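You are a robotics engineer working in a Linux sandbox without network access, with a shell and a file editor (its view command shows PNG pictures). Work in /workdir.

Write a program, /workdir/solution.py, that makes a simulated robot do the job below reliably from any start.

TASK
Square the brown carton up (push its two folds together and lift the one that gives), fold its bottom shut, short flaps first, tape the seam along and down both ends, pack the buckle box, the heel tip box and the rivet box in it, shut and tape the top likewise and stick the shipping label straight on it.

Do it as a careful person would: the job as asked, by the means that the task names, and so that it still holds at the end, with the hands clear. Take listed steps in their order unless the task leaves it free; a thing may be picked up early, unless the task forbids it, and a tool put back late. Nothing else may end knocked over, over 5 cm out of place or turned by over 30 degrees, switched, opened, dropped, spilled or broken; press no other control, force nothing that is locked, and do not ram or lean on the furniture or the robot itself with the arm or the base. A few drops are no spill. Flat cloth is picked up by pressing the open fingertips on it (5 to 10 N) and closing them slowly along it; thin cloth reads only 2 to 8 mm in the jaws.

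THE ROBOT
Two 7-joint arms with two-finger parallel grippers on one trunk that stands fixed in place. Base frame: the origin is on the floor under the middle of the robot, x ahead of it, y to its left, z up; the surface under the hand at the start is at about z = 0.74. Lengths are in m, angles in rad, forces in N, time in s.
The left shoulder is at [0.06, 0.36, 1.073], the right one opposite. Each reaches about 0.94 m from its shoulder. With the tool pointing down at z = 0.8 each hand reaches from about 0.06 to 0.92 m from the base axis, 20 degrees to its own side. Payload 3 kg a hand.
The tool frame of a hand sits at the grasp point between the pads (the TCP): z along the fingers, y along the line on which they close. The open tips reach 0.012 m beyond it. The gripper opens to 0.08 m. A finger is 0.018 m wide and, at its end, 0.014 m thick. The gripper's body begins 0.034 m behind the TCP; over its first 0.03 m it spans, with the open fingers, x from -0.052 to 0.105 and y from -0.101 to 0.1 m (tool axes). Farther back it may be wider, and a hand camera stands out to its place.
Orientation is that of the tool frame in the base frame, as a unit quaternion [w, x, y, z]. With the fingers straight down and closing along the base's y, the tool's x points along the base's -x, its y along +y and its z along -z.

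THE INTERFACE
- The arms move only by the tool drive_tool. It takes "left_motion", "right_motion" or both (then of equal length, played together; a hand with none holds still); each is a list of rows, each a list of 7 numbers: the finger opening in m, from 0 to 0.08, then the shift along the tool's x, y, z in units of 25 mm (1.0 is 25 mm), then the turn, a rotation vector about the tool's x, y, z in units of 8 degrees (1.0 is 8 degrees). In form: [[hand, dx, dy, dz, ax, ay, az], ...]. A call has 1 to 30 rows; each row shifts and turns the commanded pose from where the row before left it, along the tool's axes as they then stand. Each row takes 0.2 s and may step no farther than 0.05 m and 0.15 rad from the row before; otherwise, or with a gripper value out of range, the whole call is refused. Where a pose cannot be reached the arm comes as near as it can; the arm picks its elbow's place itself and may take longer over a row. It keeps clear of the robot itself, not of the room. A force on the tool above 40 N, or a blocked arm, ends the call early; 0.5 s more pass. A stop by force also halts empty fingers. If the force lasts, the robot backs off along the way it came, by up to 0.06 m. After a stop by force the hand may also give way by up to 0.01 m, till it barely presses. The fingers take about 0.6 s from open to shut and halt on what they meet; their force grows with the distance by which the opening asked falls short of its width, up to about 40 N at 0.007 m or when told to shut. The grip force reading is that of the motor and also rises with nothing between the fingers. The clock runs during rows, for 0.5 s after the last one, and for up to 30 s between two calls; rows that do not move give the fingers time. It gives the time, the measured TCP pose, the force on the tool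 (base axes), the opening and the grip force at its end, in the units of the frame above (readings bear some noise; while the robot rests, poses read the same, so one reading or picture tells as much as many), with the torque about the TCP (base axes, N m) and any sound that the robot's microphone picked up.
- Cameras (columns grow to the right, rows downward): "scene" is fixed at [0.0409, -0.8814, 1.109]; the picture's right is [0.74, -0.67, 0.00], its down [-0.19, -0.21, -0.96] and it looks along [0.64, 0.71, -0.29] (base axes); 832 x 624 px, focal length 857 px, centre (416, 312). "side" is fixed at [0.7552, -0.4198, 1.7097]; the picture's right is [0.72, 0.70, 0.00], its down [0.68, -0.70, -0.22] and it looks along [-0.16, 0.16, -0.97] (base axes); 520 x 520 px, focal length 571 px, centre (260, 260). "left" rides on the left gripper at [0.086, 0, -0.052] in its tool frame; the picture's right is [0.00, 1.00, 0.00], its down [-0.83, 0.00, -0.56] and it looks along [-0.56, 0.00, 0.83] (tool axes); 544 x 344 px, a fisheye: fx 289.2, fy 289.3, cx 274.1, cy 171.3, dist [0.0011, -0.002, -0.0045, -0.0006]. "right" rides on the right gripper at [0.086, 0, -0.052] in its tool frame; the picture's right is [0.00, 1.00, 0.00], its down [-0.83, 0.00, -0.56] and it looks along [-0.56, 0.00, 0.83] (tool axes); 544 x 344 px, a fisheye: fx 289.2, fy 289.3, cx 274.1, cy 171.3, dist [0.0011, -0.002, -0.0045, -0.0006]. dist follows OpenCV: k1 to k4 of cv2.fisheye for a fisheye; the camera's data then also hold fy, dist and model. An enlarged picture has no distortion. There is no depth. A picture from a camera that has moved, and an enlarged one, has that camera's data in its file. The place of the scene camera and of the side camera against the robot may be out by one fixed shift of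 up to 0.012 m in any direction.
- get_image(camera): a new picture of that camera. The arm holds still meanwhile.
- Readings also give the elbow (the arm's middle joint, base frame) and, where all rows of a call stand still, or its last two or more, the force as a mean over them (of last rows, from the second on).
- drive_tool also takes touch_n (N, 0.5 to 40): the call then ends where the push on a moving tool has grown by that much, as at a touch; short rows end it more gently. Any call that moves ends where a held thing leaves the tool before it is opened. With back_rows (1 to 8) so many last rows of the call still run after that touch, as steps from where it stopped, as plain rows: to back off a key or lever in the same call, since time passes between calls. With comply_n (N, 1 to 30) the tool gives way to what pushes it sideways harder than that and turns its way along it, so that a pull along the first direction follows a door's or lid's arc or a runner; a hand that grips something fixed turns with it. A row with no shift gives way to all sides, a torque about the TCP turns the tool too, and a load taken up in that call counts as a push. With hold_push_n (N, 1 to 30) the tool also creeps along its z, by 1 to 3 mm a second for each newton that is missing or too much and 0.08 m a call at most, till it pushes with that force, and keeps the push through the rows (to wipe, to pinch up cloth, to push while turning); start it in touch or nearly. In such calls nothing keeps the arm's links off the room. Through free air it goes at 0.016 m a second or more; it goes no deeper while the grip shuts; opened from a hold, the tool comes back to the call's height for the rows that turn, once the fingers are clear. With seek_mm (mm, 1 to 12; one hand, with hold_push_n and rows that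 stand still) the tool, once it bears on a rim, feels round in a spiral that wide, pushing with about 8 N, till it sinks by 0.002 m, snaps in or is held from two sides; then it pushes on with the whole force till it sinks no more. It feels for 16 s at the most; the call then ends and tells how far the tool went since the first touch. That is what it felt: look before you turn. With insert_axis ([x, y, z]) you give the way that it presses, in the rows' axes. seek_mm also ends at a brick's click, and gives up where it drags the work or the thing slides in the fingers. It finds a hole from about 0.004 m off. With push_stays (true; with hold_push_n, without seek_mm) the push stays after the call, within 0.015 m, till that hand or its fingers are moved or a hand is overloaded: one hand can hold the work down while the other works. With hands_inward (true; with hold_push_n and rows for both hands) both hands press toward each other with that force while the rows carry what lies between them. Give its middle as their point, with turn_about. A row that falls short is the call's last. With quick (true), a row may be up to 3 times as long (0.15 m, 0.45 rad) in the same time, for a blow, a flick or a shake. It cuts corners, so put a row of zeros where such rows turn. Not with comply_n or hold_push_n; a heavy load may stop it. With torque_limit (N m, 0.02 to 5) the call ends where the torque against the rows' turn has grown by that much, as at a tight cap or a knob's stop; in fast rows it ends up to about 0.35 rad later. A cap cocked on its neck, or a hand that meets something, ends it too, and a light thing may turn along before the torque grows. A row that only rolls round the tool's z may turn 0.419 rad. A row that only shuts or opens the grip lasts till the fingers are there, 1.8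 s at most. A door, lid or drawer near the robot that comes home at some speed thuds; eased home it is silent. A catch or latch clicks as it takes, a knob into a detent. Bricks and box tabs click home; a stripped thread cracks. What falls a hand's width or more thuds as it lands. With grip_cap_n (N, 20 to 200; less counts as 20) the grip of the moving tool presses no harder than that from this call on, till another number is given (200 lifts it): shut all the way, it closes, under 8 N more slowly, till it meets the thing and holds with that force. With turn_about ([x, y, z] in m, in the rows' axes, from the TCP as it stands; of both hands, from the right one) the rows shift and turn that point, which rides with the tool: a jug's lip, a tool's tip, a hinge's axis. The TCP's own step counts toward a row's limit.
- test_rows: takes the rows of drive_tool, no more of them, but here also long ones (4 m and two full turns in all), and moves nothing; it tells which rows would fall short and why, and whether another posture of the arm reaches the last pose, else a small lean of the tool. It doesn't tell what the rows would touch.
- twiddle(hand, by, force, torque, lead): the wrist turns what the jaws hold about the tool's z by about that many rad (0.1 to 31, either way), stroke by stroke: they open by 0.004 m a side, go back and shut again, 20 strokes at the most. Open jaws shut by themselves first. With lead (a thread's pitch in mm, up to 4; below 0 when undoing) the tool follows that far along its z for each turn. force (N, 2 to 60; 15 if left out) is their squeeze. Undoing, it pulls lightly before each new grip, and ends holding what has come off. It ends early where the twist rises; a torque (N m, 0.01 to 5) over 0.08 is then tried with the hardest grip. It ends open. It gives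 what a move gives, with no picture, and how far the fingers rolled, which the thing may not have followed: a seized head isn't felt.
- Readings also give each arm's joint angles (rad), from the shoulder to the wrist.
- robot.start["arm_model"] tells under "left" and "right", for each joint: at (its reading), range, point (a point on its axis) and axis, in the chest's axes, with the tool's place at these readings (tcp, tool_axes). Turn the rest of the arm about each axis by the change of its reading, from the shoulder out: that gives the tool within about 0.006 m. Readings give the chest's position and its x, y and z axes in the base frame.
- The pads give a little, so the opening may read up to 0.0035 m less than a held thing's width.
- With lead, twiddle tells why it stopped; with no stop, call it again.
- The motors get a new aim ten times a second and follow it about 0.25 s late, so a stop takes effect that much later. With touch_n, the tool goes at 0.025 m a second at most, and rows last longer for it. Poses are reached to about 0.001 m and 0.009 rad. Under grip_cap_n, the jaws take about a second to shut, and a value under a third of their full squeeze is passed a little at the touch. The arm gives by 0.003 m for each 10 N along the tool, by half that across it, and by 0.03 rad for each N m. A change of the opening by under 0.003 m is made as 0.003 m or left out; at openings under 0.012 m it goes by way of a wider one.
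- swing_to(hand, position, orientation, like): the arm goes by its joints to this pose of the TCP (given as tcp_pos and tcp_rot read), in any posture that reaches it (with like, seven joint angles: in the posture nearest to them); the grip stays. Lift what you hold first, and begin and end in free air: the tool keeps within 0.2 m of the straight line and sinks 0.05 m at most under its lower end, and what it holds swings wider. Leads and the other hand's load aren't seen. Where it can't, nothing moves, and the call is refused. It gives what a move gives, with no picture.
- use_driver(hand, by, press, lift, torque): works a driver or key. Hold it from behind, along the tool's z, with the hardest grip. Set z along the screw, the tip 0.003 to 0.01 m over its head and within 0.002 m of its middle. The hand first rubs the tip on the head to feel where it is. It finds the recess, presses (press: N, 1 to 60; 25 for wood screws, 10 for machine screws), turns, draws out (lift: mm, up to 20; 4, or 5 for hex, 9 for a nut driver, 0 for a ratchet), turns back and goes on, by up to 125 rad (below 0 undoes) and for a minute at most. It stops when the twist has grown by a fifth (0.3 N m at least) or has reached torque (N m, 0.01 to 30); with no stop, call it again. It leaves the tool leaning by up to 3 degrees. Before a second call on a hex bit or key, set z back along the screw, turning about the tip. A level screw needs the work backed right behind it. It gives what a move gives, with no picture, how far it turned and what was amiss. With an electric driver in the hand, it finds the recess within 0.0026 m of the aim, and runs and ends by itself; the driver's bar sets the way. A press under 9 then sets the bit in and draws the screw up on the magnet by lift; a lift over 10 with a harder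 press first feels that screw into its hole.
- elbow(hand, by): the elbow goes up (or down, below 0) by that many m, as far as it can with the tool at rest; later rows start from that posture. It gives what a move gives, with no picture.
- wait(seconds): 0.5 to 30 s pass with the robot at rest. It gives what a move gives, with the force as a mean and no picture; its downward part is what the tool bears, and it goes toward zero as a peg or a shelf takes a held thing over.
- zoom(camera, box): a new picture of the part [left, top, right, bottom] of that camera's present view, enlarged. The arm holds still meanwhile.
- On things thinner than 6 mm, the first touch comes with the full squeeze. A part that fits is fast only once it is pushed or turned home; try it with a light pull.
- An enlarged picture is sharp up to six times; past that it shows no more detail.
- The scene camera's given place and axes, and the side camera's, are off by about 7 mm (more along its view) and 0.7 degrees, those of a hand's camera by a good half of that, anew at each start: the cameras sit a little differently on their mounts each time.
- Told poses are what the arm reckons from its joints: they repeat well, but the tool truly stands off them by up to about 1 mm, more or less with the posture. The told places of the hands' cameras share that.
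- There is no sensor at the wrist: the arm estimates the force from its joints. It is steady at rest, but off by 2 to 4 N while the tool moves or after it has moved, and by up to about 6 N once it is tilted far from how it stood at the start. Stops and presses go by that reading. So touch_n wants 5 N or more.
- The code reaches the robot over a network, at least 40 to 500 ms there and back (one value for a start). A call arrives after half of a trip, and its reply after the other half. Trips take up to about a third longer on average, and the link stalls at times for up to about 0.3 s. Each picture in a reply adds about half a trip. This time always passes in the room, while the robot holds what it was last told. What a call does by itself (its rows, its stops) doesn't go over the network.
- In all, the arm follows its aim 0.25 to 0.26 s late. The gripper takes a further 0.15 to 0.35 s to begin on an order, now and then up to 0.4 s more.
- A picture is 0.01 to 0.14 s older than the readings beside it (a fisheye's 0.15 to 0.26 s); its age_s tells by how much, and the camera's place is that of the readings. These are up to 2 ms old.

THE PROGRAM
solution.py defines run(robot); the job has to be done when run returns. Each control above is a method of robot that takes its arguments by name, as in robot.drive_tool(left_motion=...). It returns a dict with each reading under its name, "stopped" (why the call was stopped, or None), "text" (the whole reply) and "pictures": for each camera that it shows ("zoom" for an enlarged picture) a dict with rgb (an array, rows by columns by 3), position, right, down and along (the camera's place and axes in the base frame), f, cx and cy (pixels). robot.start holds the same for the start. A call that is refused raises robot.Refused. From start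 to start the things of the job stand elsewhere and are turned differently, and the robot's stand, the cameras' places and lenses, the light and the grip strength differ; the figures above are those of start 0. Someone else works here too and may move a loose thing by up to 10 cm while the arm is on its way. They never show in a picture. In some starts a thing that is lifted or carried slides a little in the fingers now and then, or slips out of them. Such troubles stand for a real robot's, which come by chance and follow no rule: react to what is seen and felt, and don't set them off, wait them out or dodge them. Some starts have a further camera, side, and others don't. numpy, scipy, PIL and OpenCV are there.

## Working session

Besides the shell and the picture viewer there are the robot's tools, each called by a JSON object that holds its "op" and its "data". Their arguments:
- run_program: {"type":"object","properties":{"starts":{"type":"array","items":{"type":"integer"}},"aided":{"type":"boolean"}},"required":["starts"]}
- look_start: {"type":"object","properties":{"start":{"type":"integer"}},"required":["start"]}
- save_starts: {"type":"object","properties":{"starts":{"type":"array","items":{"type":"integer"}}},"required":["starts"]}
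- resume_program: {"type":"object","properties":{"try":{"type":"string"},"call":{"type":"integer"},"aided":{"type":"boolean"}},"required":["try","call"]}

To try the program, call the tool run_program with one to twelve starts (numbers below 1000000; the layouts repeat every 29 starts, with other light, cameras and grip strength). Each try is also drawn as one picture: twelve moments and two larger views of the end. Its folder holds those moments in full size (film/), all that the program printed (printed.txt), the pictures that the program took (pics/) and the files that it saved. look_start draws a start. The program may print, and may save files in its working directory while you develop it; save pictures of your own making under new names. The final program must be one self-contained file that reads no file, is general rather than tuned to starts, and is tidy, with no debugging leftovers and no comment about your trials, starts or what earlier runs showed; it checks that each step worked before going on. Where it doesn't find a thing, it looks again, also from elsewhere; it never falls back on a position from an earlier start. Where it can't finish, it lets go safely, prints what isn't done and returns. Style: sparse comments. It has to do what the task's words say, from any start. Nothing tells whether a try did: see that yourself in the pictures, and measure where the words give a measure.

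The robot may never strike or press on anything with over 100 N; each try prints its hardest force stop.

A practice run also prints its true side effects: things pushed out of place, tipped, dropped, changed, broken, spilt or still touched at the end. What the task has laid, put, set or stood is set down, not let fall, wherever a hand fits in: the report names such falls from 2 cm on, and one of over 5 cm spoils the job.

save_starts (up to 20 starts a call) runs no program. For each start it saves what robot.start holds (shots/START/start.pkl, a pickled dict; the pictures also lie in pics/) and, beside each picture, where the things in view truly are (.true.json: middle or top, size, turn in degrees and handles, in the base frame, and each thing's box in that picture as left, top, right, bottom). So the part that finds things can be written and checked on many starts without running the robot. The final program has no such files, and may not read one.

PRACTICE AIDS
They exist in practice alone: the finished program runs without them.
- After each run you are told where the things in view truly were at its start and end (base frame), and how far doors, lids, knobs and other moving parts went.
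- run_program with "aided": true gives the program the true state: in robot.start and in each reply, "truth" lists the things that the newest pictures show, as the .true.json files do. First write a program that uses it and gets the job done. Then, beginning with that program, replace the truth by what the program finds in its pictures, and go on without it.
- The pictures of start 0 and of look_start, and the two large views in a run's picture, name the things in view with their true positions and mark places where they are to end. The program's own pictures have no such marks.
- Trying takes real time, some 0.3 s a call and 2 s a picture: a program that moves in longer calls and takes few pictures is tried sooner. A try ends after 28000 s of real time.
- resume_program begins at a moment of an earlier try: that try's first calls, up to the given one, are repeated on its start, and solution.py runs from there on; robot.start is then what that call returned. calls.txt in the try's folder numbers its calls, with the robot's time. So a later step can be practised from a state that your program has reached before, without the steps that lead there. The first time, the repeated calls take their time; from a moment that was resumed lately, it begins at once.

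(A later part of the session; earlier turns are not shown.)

```bash
cd /workdir; cat src/e_job.py; cat dev/log.py
```

```text
# ---------------------------------------------------------------- the job

class Job:
    def __init__(self, robot):
        self.robot = robot
        self.arms = Arms(robot)
        self.eyes = {hand: Eye() for hand in SIDE}
        self.level, self.lower = ON_FLAPS, 0

    # ---- looking

    def view(self, hand):
        picture = self.robot.get_image(camera=hand)['pictures'][hand]
        return View(picture, self.eyes[hand], self.arms.width(hand))

    def look(self, **poses):
        self.arms.move(**{hand: [pose._replace(w=0.08), Pose()] for hand, pose in poses.items()})
        return [self.view(hand) for hand in poses]

    def look_from_sides(self, target, azimuth=70, distance=0.35, pitch=50):
        self.rise(max(0.96, target[2] + 0.16))
        return self.look(**{hand: kept_aside(hand, view_of(hand, target, distance, -side * azimuth, pitch), target[1])
                            for hand, side in SIDE.items()})

    def rise(self, height, *hands):
        low = [h for h in hands or SIDE if self.arms.aim[h].p[2] < height - 0.01]
        if low:
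            self.arms.move(**{h: Pose(at(self.arms.aim[h].p, height)) for h in low})

    def parked(self, hand):
        return Pose(vec(self.spot[0] - 0.05, self.spot[1] + 0.33 * SIDE[hand], 1.08), rot(Z, -45 * SIDE[hand]) @ DOWN)

    def survey(self):
        """Finds the table's edge and the things on it, and chooses where to work."""
        places = {'left': 0.1, 'right': -0.42}
        views = self.look(**{h: view_pose(vec(0.38, y, 1.2), 0, 70) for h, y in places.items()})
        edge = self.table_edge(views)
        for ahead, aside in ((0.07, 0), (0.11, 0.08), (0.03, -0.08)):
            views += self.look(**{h: view_pose(vec(edge + ahead, y + aside, 1.2), 0, 58) for h, y in places.items()})
            middle = vec(edge + 0.2, -0.25, 0)
            guess = search(views, flat, tan, middle, 0.24, range(-180, 0, 10), 0.02)
            lying = calibrate(views, flat, brown, guess)
            tray = locate(views[::2], slab(TRAY, TABLE), tray_colour, middle + 0.35 * Y, 0.24, range(0, 180, 10))
            feeder = locate(views[::2], slab(FEEDER, TABLE), slate, tray.values + 0.17 * X, 0.22, range(-45, 45, 10))
            tape_gun = locate(views[1::2], gun, red, middle - 0.35 * Y, 0.24, range(-180, 180, 10))
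            if min(lying.match, tray.match, feeder.match, tape_gun.match) > 0.35:
                break
        else:
            raise Trouble('not all things of the job were found')
        self.place, self.tray, self.feeder, self.gun = lying.values, tray.values, feeder.values, tape_gun.values
        self.gun_home = self.gun
        self.fixtures = np.vstack([rim(self.tray, np.array(TRAY) / 2), rim(self.feeder, np.array(FEEDER) / 2)])
        self.spot = vec(max(0.525, edge + 0.115), -0.17, 0)
        while room(self.fixtures, self.spot, (0, 0)) < 0.15:
            self.spot[1] -= 0.005

    @staticmethod
    def table_edge(views):
        xs = np.arange(0.2, 0.6, 0.002)
        found = []
        for view in views:
            for y in view.place()[0][1] + np.arange(-0.2, 0.2, 0.01):
                uv = view.pixels(np.column_stack([xs, xs * 0 + y, xs * 0 + TABLE]))
                lit = (sample(view.light, uv) > -0.45) & view.shows(uv)
                lit = np.convolve(lit, np.ones(5), 'same') > 4.5
                if lit.any():
                    found.append(xs[np.argmax(lit) - 2])
        return np.median(found)

    # ---- squaring up

    def find_tube(self, expected):
        """Finds the carton while it lies, flat or opened, with its yaw such that it opens by its right fold."""
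        for azimuth, distance in ((55, 0.4), (25, 0.45), (85, 0.42)):
            views = self.look_from_sides(at(self.place, TABLE + 0.03), azimuth, distance, 55)
            fits = []
            for opening in sorted((2, 30, 60, 90, 120), key=lambda angle: abs(angle - expected)):
                guess = search(views, tube, brown, vec(*self.place, opening), 0.14,
                               self.place[2] + np.arange(-40, 41, 10), 0.02)
                fits.append(fit(views, tube, brown, guess, (0.05, 0.05, 20, 1 if opening == 2 else 20), WIDE))
                if fits[-1].match > 0.8:
                    break
            best = max(fits, key=lambda f: f.match)
            if best.match > 0.5:
                self.place = best.values[:3].copy()
                if best.values[3] < 12:
                    self.place[2] = max(self.place[2] + vec(0, 180), key=lambda yaw: self.slits(views, yaw))
                self.place[2] = wrap(self.place[2] + 90) - 90
                return best.values[3]
        raise Trouble('the carton was not found')

    def slits(self, views, yaw):
        """How dark it is where the slits between the flat's upper flaps would be at a yaw."""
        across = np.concatenate([np.linspace(0.06, 0.11, 8), -np.linspace(0.06, 0.11, 8)])
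        grid = np.array([[[u, v, 0] for u in np.linspace(-0.04, -0.02, 21)] for v in across])
        points = at(self.place, TABLE + 0.0125) + grid @ rot(Z, yaw).T
        lights = [sample(view.light, view.pixels(points)) for view in views]
        return sum(np.median(np.median(light, axis=1) - light.min(1)) for light in lights)

    def drag_flat(self, goal):
        """Presses the right fingertips on the flat's middle and slides it to a place, clear of the other things."""
        start = self.place
        turn = goal[2] - start[2]
        goal = vec(*goal[:2], start[2] + np.clip(turn, -100, 100))
        things = np.vstack([self.fixtures, gun_rim(self.gun)])
        nudges = sorted((vec(x, y, 0) for x in np.arange(-0.04, 0.041, 0.005) for y in np.arange(-0.04, 0.041, 0.005)),
                        key=np.linalg.norm)
        height = TABLE + 0.008 + TIP
        first = rot(Z, (start[2] - goal[2]) / 2) @ DOWN
        way = []
        for f in np.linspace(0, 1, 13)[1:]:
            place = start + (goal - start) * vec(min(1, 2 * f), min(1, 2 * f), f)
            place += max(nudges, key=lambda nudge: min(room(things, place + nudge, FLAT), 0.015))
            way.append(Pose(at(place, height), rot(Z, place[2] - start[2]) @ first, step=0.012))
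        self.arms.move(left=self.parked('left'), right=Pose(at(start, 0.95), first, 0.08))
        self.arms.one('right', Pose(at(start, height + 0.02)), Pose(at(start, height), step=0.006))
        self.arms.one('right', *way)
        self.arms.one('right', self.arms.shifted('right', 0.02 * Z, step=0.01))
        self.place = goal

    def lay_flat_ready(self):
        """Brings the flat to where both folds can be reached."""
        goal = vec(self.spot[0], -0.15, -90)
        while room(self.fixtures, goal, FLAT + (0.035, 0)) < 0.012:
            goal[1] -= 0.005
        while room(gun_rim(self.gun), goal, FLAT + (0.07, -0.02)) < 0.012:
            self.make_way(goal)
        for _ in range(6):
            if span(self.place, goal) < 0.012 and abs(self.place[2] - goal[2]) < 4:
                return
            self.drag_flat(goal)
            self.find_tube(0)
        raise Trouble('the flat carton would not slide into place')

    def calibrate_eyes(self):
        for _ in range(3):
            target = at(self.place, TABLE)
            views = [view for azimuth in (25, 115, 70) for view in self.look_from_sides(target, azimuth, 0.36, 56)]
            found = calibrate(views, flat, brown, self.place)
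            if found.match > 0.8:
                self.place = found.values
                return
            self.find_tube(0)
        raise Trouble('the views of the carton do not agree')

    def open_flat(self):
        """Pushes the two folds together and lifts the right one; the base slides away from the things on the left."""
        arms, right = self.arms, heading(self.place[2])
        left_fold = at(self.place, TABLE) - right * (LONG + SHORT)

        def left_at(x, lean, z=0.0, step=0.048):
            return edge_on(left_fold + right * x + Z * (0.0014 + 0.018 * sin(lean) + z), -right, lean, 0.04, 1, step)

        def right_at(x, z, step=0.048):
            return edge_on(left_fold + right * (2 * LONG + x) + Z * z, right, 15, 0.04, -1, step)

        width = 2 * SHORT
        arms.move(left=[left_at(-0.008, 5, 0.2), left_at(-0.008, 5, 0.02), left_at(-0.008, 5, step=0.006), Pose()],
                  right=[right_at(width + 0.008, 0.2), right_at(width + 0.008, 0.03), right_at(width + 0.008, 0.0085),
                         Pose()])
        sag = {hand: arms.lag(hand)[2] * Z for hand in SIDE}
        poses = [(left_at(push, 5, step=0.002), right_at(width - push, 0.0085 + lift, 0.002))
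                 for push, lift in ((-0.004, 0), (0.007, 0.001), (0.012, 0.004), (0.013, 0.01))]
        slide = 0
        for angle in (12, 20, 30, 40, 50, 60, 70, 80):
            push = np.interp(angle, (12, 20, 30, 60), (0.01, 0.007, 0.005, 0.003))
            radius = width - np.interp(angle, (70, 80), (0, 0.003))
            slide = 0.8 * width * (1 - cos(angle))
            poses.append((left_at(slide + push, max(5, angle - 45), step=0.005),
                          right_at(slide + radius * cos(angle) - push, BOARD + radius * sin(angle), 0.005)))
        ways = {hand: [pair[k]._replace(p=pair[k].p + sag[hand]) for pair in poses] for k, hand in enumerate(SIDE)}
        arms.both(lambda hand: ways[hand][:6])
        gave = (arms.force('right') - arms.force('left')) @ right / 2 > 5
        if gave:
            arms.both(lambda hand: ways[hand][6:])
            self.place[:2] = (left_fold + right * (slide + LONG))[:2]
        arms.one('left', arms.shifted('left', Z * 0.01 - right * 0.012, step=0.005))
        arms.one('left', arms.shifted('left', Z * 0.2 - right * 0.12))
        if gave:
            self.overfold(80)

    def overfold(self, start):
        """Leans the opened carton well past square, so that it springs back to square."""
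        arms, right = self.arms, heading(self.place[2])
        base = at(self.place, TABLE + BOARD) + right * LONG

        def at_fold(angle, press):
            return edge_on(base + (2 * SHORT - press) * (right * cos(angle) + Z * sin(angle)), right, 15, 0.04, -1, 0.008)

        arms.one('right', *(at_fold(a, np.interp(a, (110, 130), (0.004, 0.001))) for a in np.linspace(start, 133, 8)))
        arms.wait(8)
        arms.one('right', *(at_fold(a, -0.004) for a in (120, 105, 90, 75)))
        arms.one('right', arms.shifted('right', Z * 0.05 + right * 0.03))

    def square_up(self):
        opening = self.find_tube(0)
        calibrated = False
        for _ in range(5):
            if opening < 12:
                self.lay_flat_ready()
                if not calibrated:
                    self.calibrate_eyes()
                    calibrated = True
                self.open_flat()
            elif abs(opening - 90) < 10:
                return
            else:
                raise Trouble('half open')
            opening = self.find_tube(90)
        raise Trouble('the carton would not open')

    def stand_up(self):
        """Lifts the opened carton by the upper flap of its bottom and stands it on the other end."""
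        arms = self.arms
        opening = self.find_tube(90)
        for _ in range(3):
            if self.place[1] > self.spot[1] - 0.03:
                break
            right = heading(self.place[2])
            wall = at(self.place, TABLE + 0.135) + right * (LONG + BOARD + 0.06 * cos(opening))
            arms.move(left=self.parked('left'), right=edge_on(wall + right * 0.025 + Z * 0.1, right, 10, 0.06))
            arms.one('right', edge_on(wall + right * 0.025, right, 10, 0.06),
                     edge_on(wall + (self.spot[1] - self.place[1]) * Y, right, 10, 0.06, step=0.012))
            arms.one('right', arms.shifted('right', right * 0.02))
            self.place[1] = self.spot[1]
            opening = self.find_tube(90)
        right, ahead = heading(self.place[2]), heading(self.place[2] + 90)
        middle = at(self.place, TABLE + BOARD + SHORT * sin(opening))
        hold = Pose(middle - ahead * 0.1 + right * SHORT * cos(opening) + Z * (SHORT * sin(opening) + BOARD / 2),
                    tool(ahead, right), 0.04)
        arms.move(left=Pose(hold.p - ahead * 0.04 + Y * 0.15 + Z * 0.15, tool(ahead, Z), 0.04), right=self.parked('right'))
        arms.one('left', hold._replace(p=hold.p - ahead * 0.045 + Z * 0.1), Pose(hold.p - ahead * 0.045),
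                 hold._replace(step=0.012))
        if arms.pinch('left', 30) < 0.001:
            raise Trouble('the flap was missed')
        high = at(self.spot, 0.98)
        upright = tool(-Z, Y) @ hold.R.T
        arms.one('left', carried(hold, middle, at(middle, 0.95), np.eye(3), 0.015),
                 carried(hold, middle, high, rot(Z, -90) @ upright),
                 carried(hold, middle, at(self.spot, 0.95), upright),
                 carried(hold, middle, at(self.spot, ON_FLAPS + 0.012), upright, 0.02))
        arms.one('left', carried(hold, middle, at(self.spot, ON_FLAPS - 0.002), upright, 0.004), touch_n=8)
        arms.one('left', Pose(w=0.03))
        self.place = vec(*self.spot[:2], 90)

    # ---- folding

    def find_carton(self, yaw, long=0, short=0):
        """Finds the standing carton, given the yaw and the flaps' angles that it should have."""
        shape = standing(self.level, self.lower)
        for azimuth, distance in ((70, 0.36), (35, 0.42), (100, 0.4)):
            views = self.look_from_sides(at(self.place, self.level + 0.02), azimuth, distance)
            guess = vec(*self.place[:2], yaw, 90, long, short, long, short)
            spread = (0.05, 0.05, 20, 2, 10, 10, 10, 10)
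            found = fit(views, shape, brown, guess, spread, WIDE)
            if found.match < 0.7:
                guess = search(views, shape, brown, guess, 0.14, yaw + np.arange(-90, 90, 10), 0.02)
                found = max(found, fit(views, shape, brown, guess, spread, WIDE), key=lambda f: f.match)
            if found.match > 0.55:
                self.place = found.values[:3]
                return Carton(found.values, self.level)
        raise Trouble('the carton was not found')

    def turn_carton(self, box, yaw):
        """Slides the carton to the work spot and turns it there, by one of its long flaps."""
        arms = self.arms
        out = -box.across
        hold = Pose(box.hinge('long', out) + flap_axes(out, box.long_flaps[0])[0] * 0.053, tool(-Z, -box.along), 0.03)
        arms.move(left=self.parked('left'), right=hold._replace(p=hold.p + Z * 0.09))
        arms.one('right', hold._replace(step=0.02))
        if arms.pinch('right', 200) > 0.001:
            arms.one('right', carried(hold, box.middle, box.middle + Z * 0.002, np.eye(3)),
                     carried(hold, box.middle, at(self.spot, self.level + 0.002), rot(Z, yaw - box.yaw), 0.006))
            self.place = vec(*self.spot[:2], yaw)
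        arms.one('right', Pose(w=0.03))

    def fold_short_flaps(self):
        arms = self.arms
        box = self.find_carton(90)
        outs = {hand: box.along * side for hand, side in SIDE.items()}

        def way(hand, angles):
            return [on_short_flap(box, outs[hand], angle) for angle in angles]

        def near(hand):
            pose = on_short_flap(box, outs[hand], 0, 0.04)
            return [pose._replace(p=pose.p + Z * 0.08), on_short_flap(box, outs[hand], 0, 0.015)]

        arms.both(near)
        arms.both(lambda hand: way(hand, steps(-10, 115, 4.3)))
        arms.wait(8)
        arms.both(lambda hand: way(hand, steps(115, 50, 6)))
        arms.both(lambda hand: arms.shifted(hand, Z * 0.08 + outs[hand] * 0.1))
        box = self.find_carton(90, 0, 65)
        self.turn_carton(box, 0)

    def fold_long_flaps(self):
        """The right hand keeps the short flaps down till the left has the first long flap over them."""
        arms = self.arms
        box = self.find_carton(0, 0, 65)
        along, across = box.along, box.across
        hinge = box.hinge('long', across)
        hold = Pose(hinge + Z * 0.055 - along * 0.097, tool(along, Z), 0.03)
        press = Pose(box.point(0, -0.04, HINGE['short'] + 0.011), tool(-Z, -across), 0.08)

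        def rolled(angle):
            return carried(hold, hinge, hinge, rot(along, angle), 0.004)

        arms.move(left=[hold._replace(p=hold.p - along * 0.04 + across * 0.05 + Z * 0.12), Pose(hold.p - along * 0.04)],
                  right=press._replace(p=press.p + Z * 0.13))
        arms.one('right', Pose(press.p + Z * 0.045), press._replace(step=0.006))
        arms.one('left', hold._replace(step=0.01))
        if arms.pinch('left', 40) < 0.001:
            raise Trouble('the flap was missed')
        arms.one('left', rolled(40))
        arms.one('right', Pose(press.p + Z * 0.04, step=0.01), Pose(press.p + Z * 0.13))
        arms.one('left', rolled(68))
        near = on_long_flap(box, -across, 0, 0.04)
        arms.one('right', near._replace(p=near.p + Z * 0.08), on_long_flap(box, -across, 0, 0.015),
                 *(on_long_flap(box, -across, angle) for angle in steps(-10, 90, 3)))
        arms.wait(3)
        arms.one('right', *(on_long_flap(box, -across, angle) for angle in steps(90, 40, 5)))
        arms.one('right', arms.shifted('right', Z * 0.1 - across * 0.15))
        arms.one('left', rolled(40), Pose(w=0.025), Pose(), Pose())
        arms.one('left', arms.shifted('left', flap_axes(across, 40)[0] * 0.04 - along * 0.01, step=0.01))
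        arms.one('left', arms.shifted('left', Z * 0.1))

    def hold_shut(self):
        arms = self.arms
        box = self.find_carton(0, 40, 85)
        first = on_both_long_flaps(box, 30)
        arms.move(left=first._replace(p=first.p + Z * 0.1), right=self.parked('right'))
        arms.one('left', first._replace(p=first.p + Z * 0.02), *(on_both_long_flaps(box, a) for a in steps(30, 90, 5)),
                 on_both_long_flaps(box, 90, 0.006)._replace(step=0.003), Pose())

    def make_way(self, goal):
        raise Trouble('gun in the way')

    def stages(self):
        return [self.survey, self.square_up, self.stand_up, self.fold_short_flaps, self.fold_long_flaps, self.hold_shut]


# ---- dev only
import pickle, sys, base64, traceback, time
np.set_printoptions(precision=4, suppress=True, linewidth=250)
TRACE = open('trace.txt', 'w', buffering=1)
LOG = []
def _f(v, k=3): return '(' + ' '.join(f'{x:.{k}f}' for x in v) + ')'
def _state(T):
    s = ''
    c = T.get('brown carton')
    if c: s += f" C{_f(c['centre'])} y{c['yaw']:.0f} t{c['tilt']}"
    for n in ('right wall', 'left wall'):
        if 'brown carton ' + n in T: s += f" w{T['brown carton ' + n]['now']:.0f}"; break
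    for e in ('bottom', 'top'):
        s += ' ' + e[0].upper() + ':' + ','.join(f"{T[k]['now']:.0f}" if k in T else '' for n in ('left', 'right', 'front', 'back') for k in [f'brown carton {n} {e} flap'])
    return s
class Spy:
    def __init__(s, robot, n): s.r = robot; s.n = n; s.start = robot.start; s.truth = {}
    def __getattr__(s, name):
        def call(**k):
            fr = sys._getframe(1); names = []
            while fr and len(names) < 1:
                if fr.f_code.co_name not in ('play', 'move', 'one', 'both', 'wait', 'pinch', 'view', 'look', '<listcomp>', 'look_from_sides', '_view', '<lambda>'): names.append(f'{fr.f_code.co_name}:{fr.f_lineno}')
                fr = fr.f_back
            r = getattr(s.r, name)(**k); s.n += 1
            T = s.truth = {t['name']: t for t in r.get('truth', [])}
            line = f"{s.n} {r.get('clock', 0):.0f}s {names[0]} {name[:5]}"
            for h in SIDE:
                if h + '_tcp_pos' in r and (h + '_motion' in k or name == 'wait' or np.linalg.norm(r[h + '_contact_force']) > 5):
                    line += f" {h[0].upper()}{_f(r[h + '_tcp_pos'])} F{_f(r[h + '_contact_force'], 0)} w{r[h + '_width'] * 1000:.1f}"
            if name != 'get_image': line += _state(T)
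            if r.get("stopped"): line += " STOP " + r["stopped"].replace("stopped in row", "row").replace("the force on the tool passed its limit at", "").replace("(the readings are from after the stop)", "")[:70]
            if r.get('sound'): line += ' SOUND ' + str(r['sound'])
            if name != "get_image": TRACE.write(line + "\n")
            if name == 'get_image':
                LOG.append(dict(n=s.n, hand=k['camera'], where=names[0], truth=T, mount=JOB.eyes[k['camera']].mount.copy(), cast=JOB.eyes[k['camera']].cast, w=JOB.arms.width(k['camera'])))
                pickle.dump(LOG, open('log.pkl', 'wb'))
            return r
        return call
def _watch(name):
    f = globals()[name]
    def g(*a, **k):
        r = f(*a, **k); c = sys._getframe(1).f_code.co_name
        if c not in ('calibrate',):
            if c == 'locate': c = sys._getframe(3).f_code.co_name
            TRACE.write(f'   {name} {c} {_f(r.values[:2], 4)} {_f(r.values[2:], 1)} m{r.match:.2f}' + (' ' + ' '.join(_f(e.mount * 1000, 1) for e in JOB.eyes.values()) if name == 'calibrate' else '') + '\n')
        return r
    globals()[name] = g
_watch('fit'); _watch('calibrate')
_locate = locate
def locate(*a, **k): return _locate(*a, **k)
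def run(robot):
    global JOB
    first, n = 0, 0
    if RESUME: first, n, state, aim = pickle.loads(base64.b64decode(RESUME))
    spy = Spy(robot, n); JOB = job = Job(spy)
    if RESUME:
        for h, (m, c) in state.pop('eyes').items(): job.eyes[h].mount, job.eyes[h].cast = m, c
        job.__dict__.update(state); job.arms.aim = {h: Pose(*a) for h, a in aim.items()}
    for k, stage in enumerate(job.stages()):
        stage = stage[-1] if isinstance(stage, tuple) else stage
        if k < first: continue
        state = {a: v for a, v in job.__dict__.items() if a not in ('robot', 'arms', 'eyes')}
        state['eyes'] = {h: (e.mount, e.cast) for h, e in job.eyes.items()}
        pickle.dump((k, spy.n, state, {h: tuple(a) for h, a in job.arms.aim.items()}), open(f'state_{k:02d}.pkl', 'wb'))
        TRACE.write(f'== {k} {stage.__name__} after call {spy.n}\n')
        if k > LAST: break
        try: stage()
        except Exception as e:
            tb = traceback.extract_tb(e.__traceback__)
            msg = f'FAILED {k} {stage.__name__}: {e!r} at ' + ' '.join(f'{t.name}:{t.lineno}' for t in tb[1:])
            print(msg); TRACE.write(msg + '\n'); break
```

```bash
cd /workdir; cat tools/t.sh; tools/t.sh 048 1 | tail -40; cat dev/base.py
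```

```text
#!/bin/bash
# t.sh run [from stage] : trace without the fits
R=$(ls -d /workdir/runs/$1* | head -1)
awk -v k="${2:-0}" '/^== /{on=($2>=k)} on' $R/trace.txt | grep -v "${X:-zzzz}" | sed 's/ drive//; s/(0\./(./g; s/ 0\./ ./g; s/-0\./-./g; s/-0\([ ,)]\)/0\1/g' | cut -c1-${W:-170}
== 1 square_up after call 6
7 9s find_tube:712 L(.478 -.000 1.047) F(0 0 -1) w80.0 R(.478 -.234 1.047) F(0 0 0) w80.0 w2 B:0,0,0,0 T:0,0,0,0
   fit find_tube (.5595 -.1168) (-70.3 1.9) m0.96
10 11s drag_flat:752 L(.475 .160 1.080) F(0 -2 -2) w80.0 R(.560 -.117 .950) F(-1 0 0) w80.0 C(.536 -.047 .742) y-70 t0 w2 B:0,0,0,0 T:0,,0,0
11 14s drag_flat:753 R(.560 -.117 .764) F(-4 -2 12) w80.0 C(.536 -.047 .742) y-70 t0 w2 B:0,0,0,0 T:0,,0,0
12 17s drag_flat:754 R(.527 -.149 .765) F(2 0 11) w80.0 C(.523 -.075 .742) y-86 t0 w2 B:0,0,0,0 T:0,,0,0
13 18s drag_flat:755 R(.525 -.150 .780) F(1 -2 -2) w80.0 C(.523 -.076 .742) y-86 t0 w2 B:0,0,0,0 T:0,,0,0
14 19s rise:665 R(.525 -.150 .960) F(0 0 -1) w80.0 C(.523 -.076 .742) y-86 t0 w2 B:0,0,0,0 T:0,,0,0
15 22s find_tube:712 L(.443 -.033 1.048) F(-2 0 -1) w80.0 R(.443 -.267 1.047) F(0 -1 0) w80.0 C(.523 -.076 .742) y-86 t0 w2 B:0,0,0,0 T:0,0,,0
   fit find_tube (.5261 -.1504) (-86.7 2.4) m0.84
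18 24s calibrate_eyes:775 L(.422 -.020 .986) F(-2 -1 -1) w80.0 R(.422 -.281 .987) F(-2 0 0) w80.0 w2 B:0,0,0,0 T:0,0,0,0
21 27s calibrate_eyes:775 L(.575 -.035 .987) F(-3 0 -1) w80.0 R(.575 -.265 .987) F(-2 -1 1) w80.0 w2 B:0,0,0,0 T:0,0,0,0
24 30s calibrate_eyes:775 L(.486 -.037 .987) F(0 -1 -2) w80.0 R(.487 -.262 .987) F(0 -1 0) w80.0 C(.523 -.076 .742) y-86 t0 w2 B:0,0,0,0 T:0,0,,0
   calibrate calibrate_eyes (.5276 -.1517) (-86.5) m1.00 (-1.8 4.2 1.9 2.9 -5.4 -1.1) (-.4 3.6 3.3 5.9 -.6 -.9)
27 37s open_flat:795 L(.515 .046 .754) F(-3 0 0) w40.0 R(.540 -.351 .757) F(0 0 2) w40.0 C(.523 -.076 .742) y-86 t0 w2 B:0,0,0, T:0,0,0,
28 43s open_flat:809 L(.517 .031 .753) F(-2 14 0) w40.0 R(.540 -.340 .806) F(0 -12 2) w40.0 C(.524 -.084 .742) y-86 t0 w21 B:0,0,0, T:0,0,0,0
29 49s open_flat:812 L(.522 -.058 .757) F(0 5 -3) w40.0 R(.538 -.316 .901) F(-1 -4 7) w40.0 C(.529 -.177 .747) y-87 t3 w84 B:0,0,,0 T:0,0,0,0
30 50s open_flat:814 L(.521 -.047 .767) F(-1 0 -1) w40.0 R(.538 -.316 .901) F(-1 -4 6) w40.0 C(.528 -.174 .742) y-86 t0 w80 B:0,0,,0 T:0,0,0,0
31 52s open_flat:815 L(.514 .072 .967) F(0 1 -1) w40.0 C(.524 -.117 .742) y-86 t0 w28 B:0,0,,0 T:0,0,,0
32 57s overfold:827 R(.531 -.191 .862) F(1 -1 1) w40.0 C(.524 -.117 .742) y-86 t0 w28 B:0,0,,0 T:0,0,0,0
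33 65s overfold:828 wait L(.514 .072 .967) F(-1 2 -1) w40.0 R(.531 -.191 .862) F(1 -1 1) w40.0 C(.524 -.117 .742) y-86 t0 w28 B:0,0,,0 T:0,0,0,0
34 70s overfold:829 R(.539 -.332 .903) F(0 -1 1) w40.0 C(.524 -.117 .742) y-86 t0 w28 B:0,0,,0 T:0,0,,0
35 71s overfold:830 R(.540 -.362 .953) F(0 0 0) w40.0 C(.524 -.117 .742) y-86 t0 w28 B:0,0,,0 T:0,0,,0
36 76s find_tube:712 L(.447 -.059 1.048) F(-1 0 -2) w80.0 R(.448 -.293 1.048) F(0 0 -1) w80.0 C(.524 -.117 .742) y-86 t0 w28 B:0,0,0,0 T:0,0,,0
   fit find_tube (.5378 -.2752) (-83.7 119.3) m0.29
   fit find_tube (.5301 -.2123) (-87.0 62.3) m0.47
   fit find_tube (.5332 -.2109) (-85.3 120.3) m0.33
   fit find_tube (.5289 -.1835) (-86.3 28.6) m0.97
FAILED 1 square_up: Trouble('half open') at square_up:845
import numpy as np, cv2, time, pickle
from scipy.spatial.transform import Rotation as Rot
np.set_printoptions(precision=4, suppress=True, linewidth=200)
DZ=[0.0]
def A(*a): return np.array(a,float)
def unit(v): v=np.asarray(v,float); return v/np.linalg.norm(v)
def quat2R(q): return Rot.from_quat([q[1],q[2],q[3],q[0]]).as_matrix()
def R2quat(R): q=Rot.from_matrix(R).as_quat(); return [q[3],q[0],q[1],q[2]]
def rot(axis,deg): return Rot.from_rotvec(unit(axis)*np.radians(deg)).as_matrix()
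def Rz(d): return rot([0,0,1],d)
DOWN=np.diag([-1.,1,-1])
def frame(z,y):
    z=unit(z); y=np.asarray(y,float); y=unit(y-z*(y@z)); return np.column_stack([np.cross(y,z),y,z])
class Bot:
    def __init__(s,robot):
        s.r=robot; s.last=robot.start; s.cmd={}; s.w={}
        for h in('left','right'):
            s.sync(h); s.w[h]=min(0.08,s.last[h+'_width'])
    def pose(s,h): return np.array(s.last[h+'_tcp_pos']),quat2R(s.last[h+'_tcp_rot'])
    def sync(s,h): s.cmd[h]=s.pose(h)
    def rows(s,h,path):
        p,R=s.cmd[h]; out=[]
        for q,Q,w in path:
            d=R.T@(q-p)/0.025; a=Rot.from_matrix(R.T@Q).as_rotvec()/np.radians(8)
            out.append([float(w),*map(float,d),*map(float,a)]); p,R=q,Q
        return out
    def line(s,h,p,R=None,w=None,step=0.04,turn=0.13,n=None):
        p0,R0=s.cmd[h]; p=p0 if p is None else np.asarray(p,float); R=R0 if R is None else R; w=s.w[h] if w is None else w
        rv=Rot.from_matrix(R0.T@R).as_rotvec()
        n=n or max(1,int(np.ceil(max(np.linalg.norm(p-p0)/step,np.linalg.norm(rv)/turn))))
        return [(p0+(p-p0)*k/n,R0@Rot.from_rotvec(rv*k/n).as_matrix(),w) for k in range(1,n+1)]
    def play(s,paths,**kw):
        n=max(len(p) for p in paths.values())
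        paths={h:p+[p[-1]]*(n-len(p)) for h,p in paths.items()}
        for i in range(0,n,30):
            r=s.r.drive_tool(**{h+'_motion':s.rows(h,p[i:i+30]) for h,p in paths.items()},**kw)
            s.last=r
            for h,p in paths.items():
                q=p[i:i+30][-1]; s.cmd[h]=(q[0],q[1]); s.w[h]=q[2]
            if r['stopped']:
                print('STOP',r['stopped'][:90])
                for h in paths: s.sync(h)
                break
            for h in paths:
                p,R=s.pose(h); e=np.linalg.norm(p-s.cmd[h][0]); a=Rot.from_matrix(R.T@s.cmd[h][1]).magnitude()
                if e>0.02 or a>0.15:
                    s.show('SHORT'); raise RuntimeError(f'{h} fell short {e:.3f} {a:.2f} '+r['text'][:300])
        return r
    def move(s,h,p=None,R=None,w=None,step=0.04,turn=0.13,**kw):
        return s.play({h:s.line(h,p,R,w,step,turn)},**kw)
    def show(s,tag=''):
        r=s.last
        for h in('left','right'):
            p,R=s.pose(h)
            print(tag,h,p,'err',(p-s.cmd[h][0])*1000,round(np.degrees(Rot.from_matrix(R.T@s.cmd[h][1]).magnitude()),1),'F',r[h+'_contact_force'],'w',r[h+'_width'],'q',r[h+'_joint angles'])
CAMP=A(0.086,0,-0.052); CAMA=unit([-0.56,0,0.83])
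def look_pose(target,dist,az,el):
    """tool pose whose camera looks at target; az = heading of the view, el = its pitch below level"""
    d=A(np.cos(np.radians(el))*np.cos(np.radians(az)),np.cos(np.radians(el))*np.sin(np.radians(az)),-np.sin(np.radians(el)))
    R=Rz(az)@rot([0,1,0],-(55.9-el))@DOWN
    return np.asarray(target)-d*dist-R@CAMP,R
def TR(r): return {t['name']:t for t in r.get('truth',[])}
def carton_state(r):
    T=TR(r); s=''
    if 'brown carton' in T:
        c=T['brown carton']; s+=f"C{c['centre']} yaw{c['yaw']} tilt{c['tilt']} "
    for n in [n for n in('right wall','left wall') if 'brown carton '+n in T][:1]:
        if 'brown carton '+n in T: s+=f"{n[0]}w{T['brown carton '+n]['now']:.1f} "
    for e in('bottom','top'):
        s+='| '+e[0].upper()+': '
        for n in('left','right','front','back'):
            k=f'brown carton {n} {e} flap'
            if k in T: s+=f"{n[0]}{T[k]['now']:.1f} "
    return s
def st(b,tag=''):
    r=b.last
    print(tag,f"t{r['clock']}",carton_state(r),' L',np.round(b.pose('left')[0],4),r['left_contact_force'],' R',np.round(b.pose('right')[0],4),r['right_contact_force'],r.get('sound',''))
def st2(b,tag=''):
    r=b.last
    print(tag,carton_state(r),' FL',r['left_contact_force'],' FR',r['right_contact_force'],r.get('sound',''))
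ROLLER=A(0.1405,-0.0505,0)
def gun_R(d,alpha):
    """gun axes for travel direction d on top, handle alpha deg up from d"""
    d=unit(d); k=A(0,0,1); a=np.radians(alpha); x=-d*np.cos(a)-k*np.sin(a); z=np.cross(k,d)
    return np.column_stack([x,np.cross(z,x),z])
def gun_truth(b):
    g=TR(b.last).get('red tape gun')
    if g:
        p,R=b.pose('right'); print('   gun',g['centre'],g['yaw'],g['tilt'],'in tool',R.T@(A(*g['centre'])-p),R.T@(A(*g['handles'][0])-p),'w',b.last['right_width'],b.last['right_grasp_force'],b.last['right_ft_torque'],b.last['right_contact_force'])
def zoom_at(robot,cam,P,half,c=None):
    c=c or robot.start['pictures'].get(cam) or CAMS[cam]
    u,v=project(c,P); h=half*c['f']/np.linalg.norm(np.asarray(P)-c['position']); H,W=c['rgb'].shape[:2]
    hv=h*H/W
    return robot.zoom(camera=cam,box=[int(max(0,u-h)),int(max(0,v-hv)),int(min(W,u+h)),int(min(H,v+hv))])
EDGE=A(-0.009,0,0.012); UP=A(0,0,1)
def wall_pose(P,n,lean,up=UP):
    """fingertip edges at P on a face with outward normal n; hand leans away, camera outward"""
    l=np.radians(lean); z=-up*np.cos(l)-n*np.sin(l); x=n*np.cos(l)-up*np.sin(l)
    R=np.column_stack([x,np.cross(z,x),z]); return P-R@EDGE,R
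def swing(b,h,p,R,like=None):
    kw={} if like is None else dict(like=[float(v) for v in like])
    b.last=b.r.swing_to(hand=h,position=[float(v) for v in p],orientation=[float(v) for v in R2quat(R)],**kw); b.sync(h)
    if b.last['stopped']: print('swing',b.last['stopped'])
def dump(r,key='brown'):
    for k,v in TR(r).items():
        if key in k: print(k,{a:v[a] for a in v if a in('centre','yaw','tilt','axis','pivot','now')})
def both(b,P,step=0.04,turn=0.13,**kw):
    n=max(len(b.line(h,*P[h],step=step,turn=turn)) for h in P)
    return b.play({h:b.line(h,*P[h],n=n) for h in P},**kw)
def shr(b,t,h='right'): r=b.last; print(t,carton_state(r),r[h+'_contact_force'],r[h+'_ft_torque'],r[h+'_width'],np.round(r[h+'_joint angles'],1),r.get('sound',''))
def flap_pose(H,o,th,r=0.055,lean=45,off=0.0,w=0.06):
    t=np.radians(th); f=UP*np.cos(t)-o*np.sin(t); m=o*np.cos(t)+UP*np.sin(t)
    p,R=wall_pose(H+f*r+m*(0.002+off),o,lean)
    return p+m*0.018*max(0,-R[:,0]@m),R,w
def sh2(b,t): r=b.last; print(t,carton_state(r),r['left_contact_force'],r['right_contact_force'],r.get('sound',''))
def box_frame(r):
    c=TR(r)['brown carton']; e=Rz(c['yaw'])[:,0]; n=np.cross(UP,e); return A(*c['centre'][:2],0)+n*0.077*(-1 if DZ[0] else 1),e,n
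def toward(R,d):
    """same grip with the camera on the side d"""
    return R if R[:,0]@d>0 else R@Rz(180)
def short_pose(c,o,side,th,off=0.0):
    r=np.interp(th,[60,100],[0.055,0.04]); l=np.radians(np.interp(th,[100,150],[45,30])); t=np.radians(th)
    f=UP*np.cos(t)-o*np.sin(t); m=o*np.cos(t)+UP*np.sin(t)
    z=-UP*np.cos(l)-o*np.sin(l); R=toward(frame(z,o),side); y=R[:,1]*np.sign(R[:,1]@o)
    ext=max(-(z*0.012+y*0.014)@m,-(z*0.012-y*0.014)@m,-(-z*0.022+y*0.026)@m)
    return c+UP*(0.908+DZ[0])+o*0.107+f*r+m*(0.002+ext+off)+side*0.025,R,0.0
GRIP=A(-0.047,-0.0176,0.0)
def gpose(P,d,al):
    Q=gun_R(d,al); return P+Q@(GRIP-ROLLER),Q@DOWN,0.0
def roller(b):
    p,R=b.pose('right'); return p+R@DOWN@(ROLLER-GRIP)
def shg(b,t):
    r=b.last; print(t,roller(b),'R',r['right_contact_force'],r['right_ft_torque'],'L',r['left_contact_force'],carton_state(r),r.get('sound',''),[(k,v) for k,v in TR(r).items() if 'tape' in k and 'gun' not in k])
def hold_pose(c,e,n,th,x=-0.06,r=0.06,down=0.0):
    t=np.radians(th); w=2*(0.077-r*np.sin(t))
    return c+e*x+UP*(0.912+DZ[0]+r*np.cos(t)+0.002+0.012-down),toward(frame(-UP,n),-e),float(np.clip(w,0,0.08))
```

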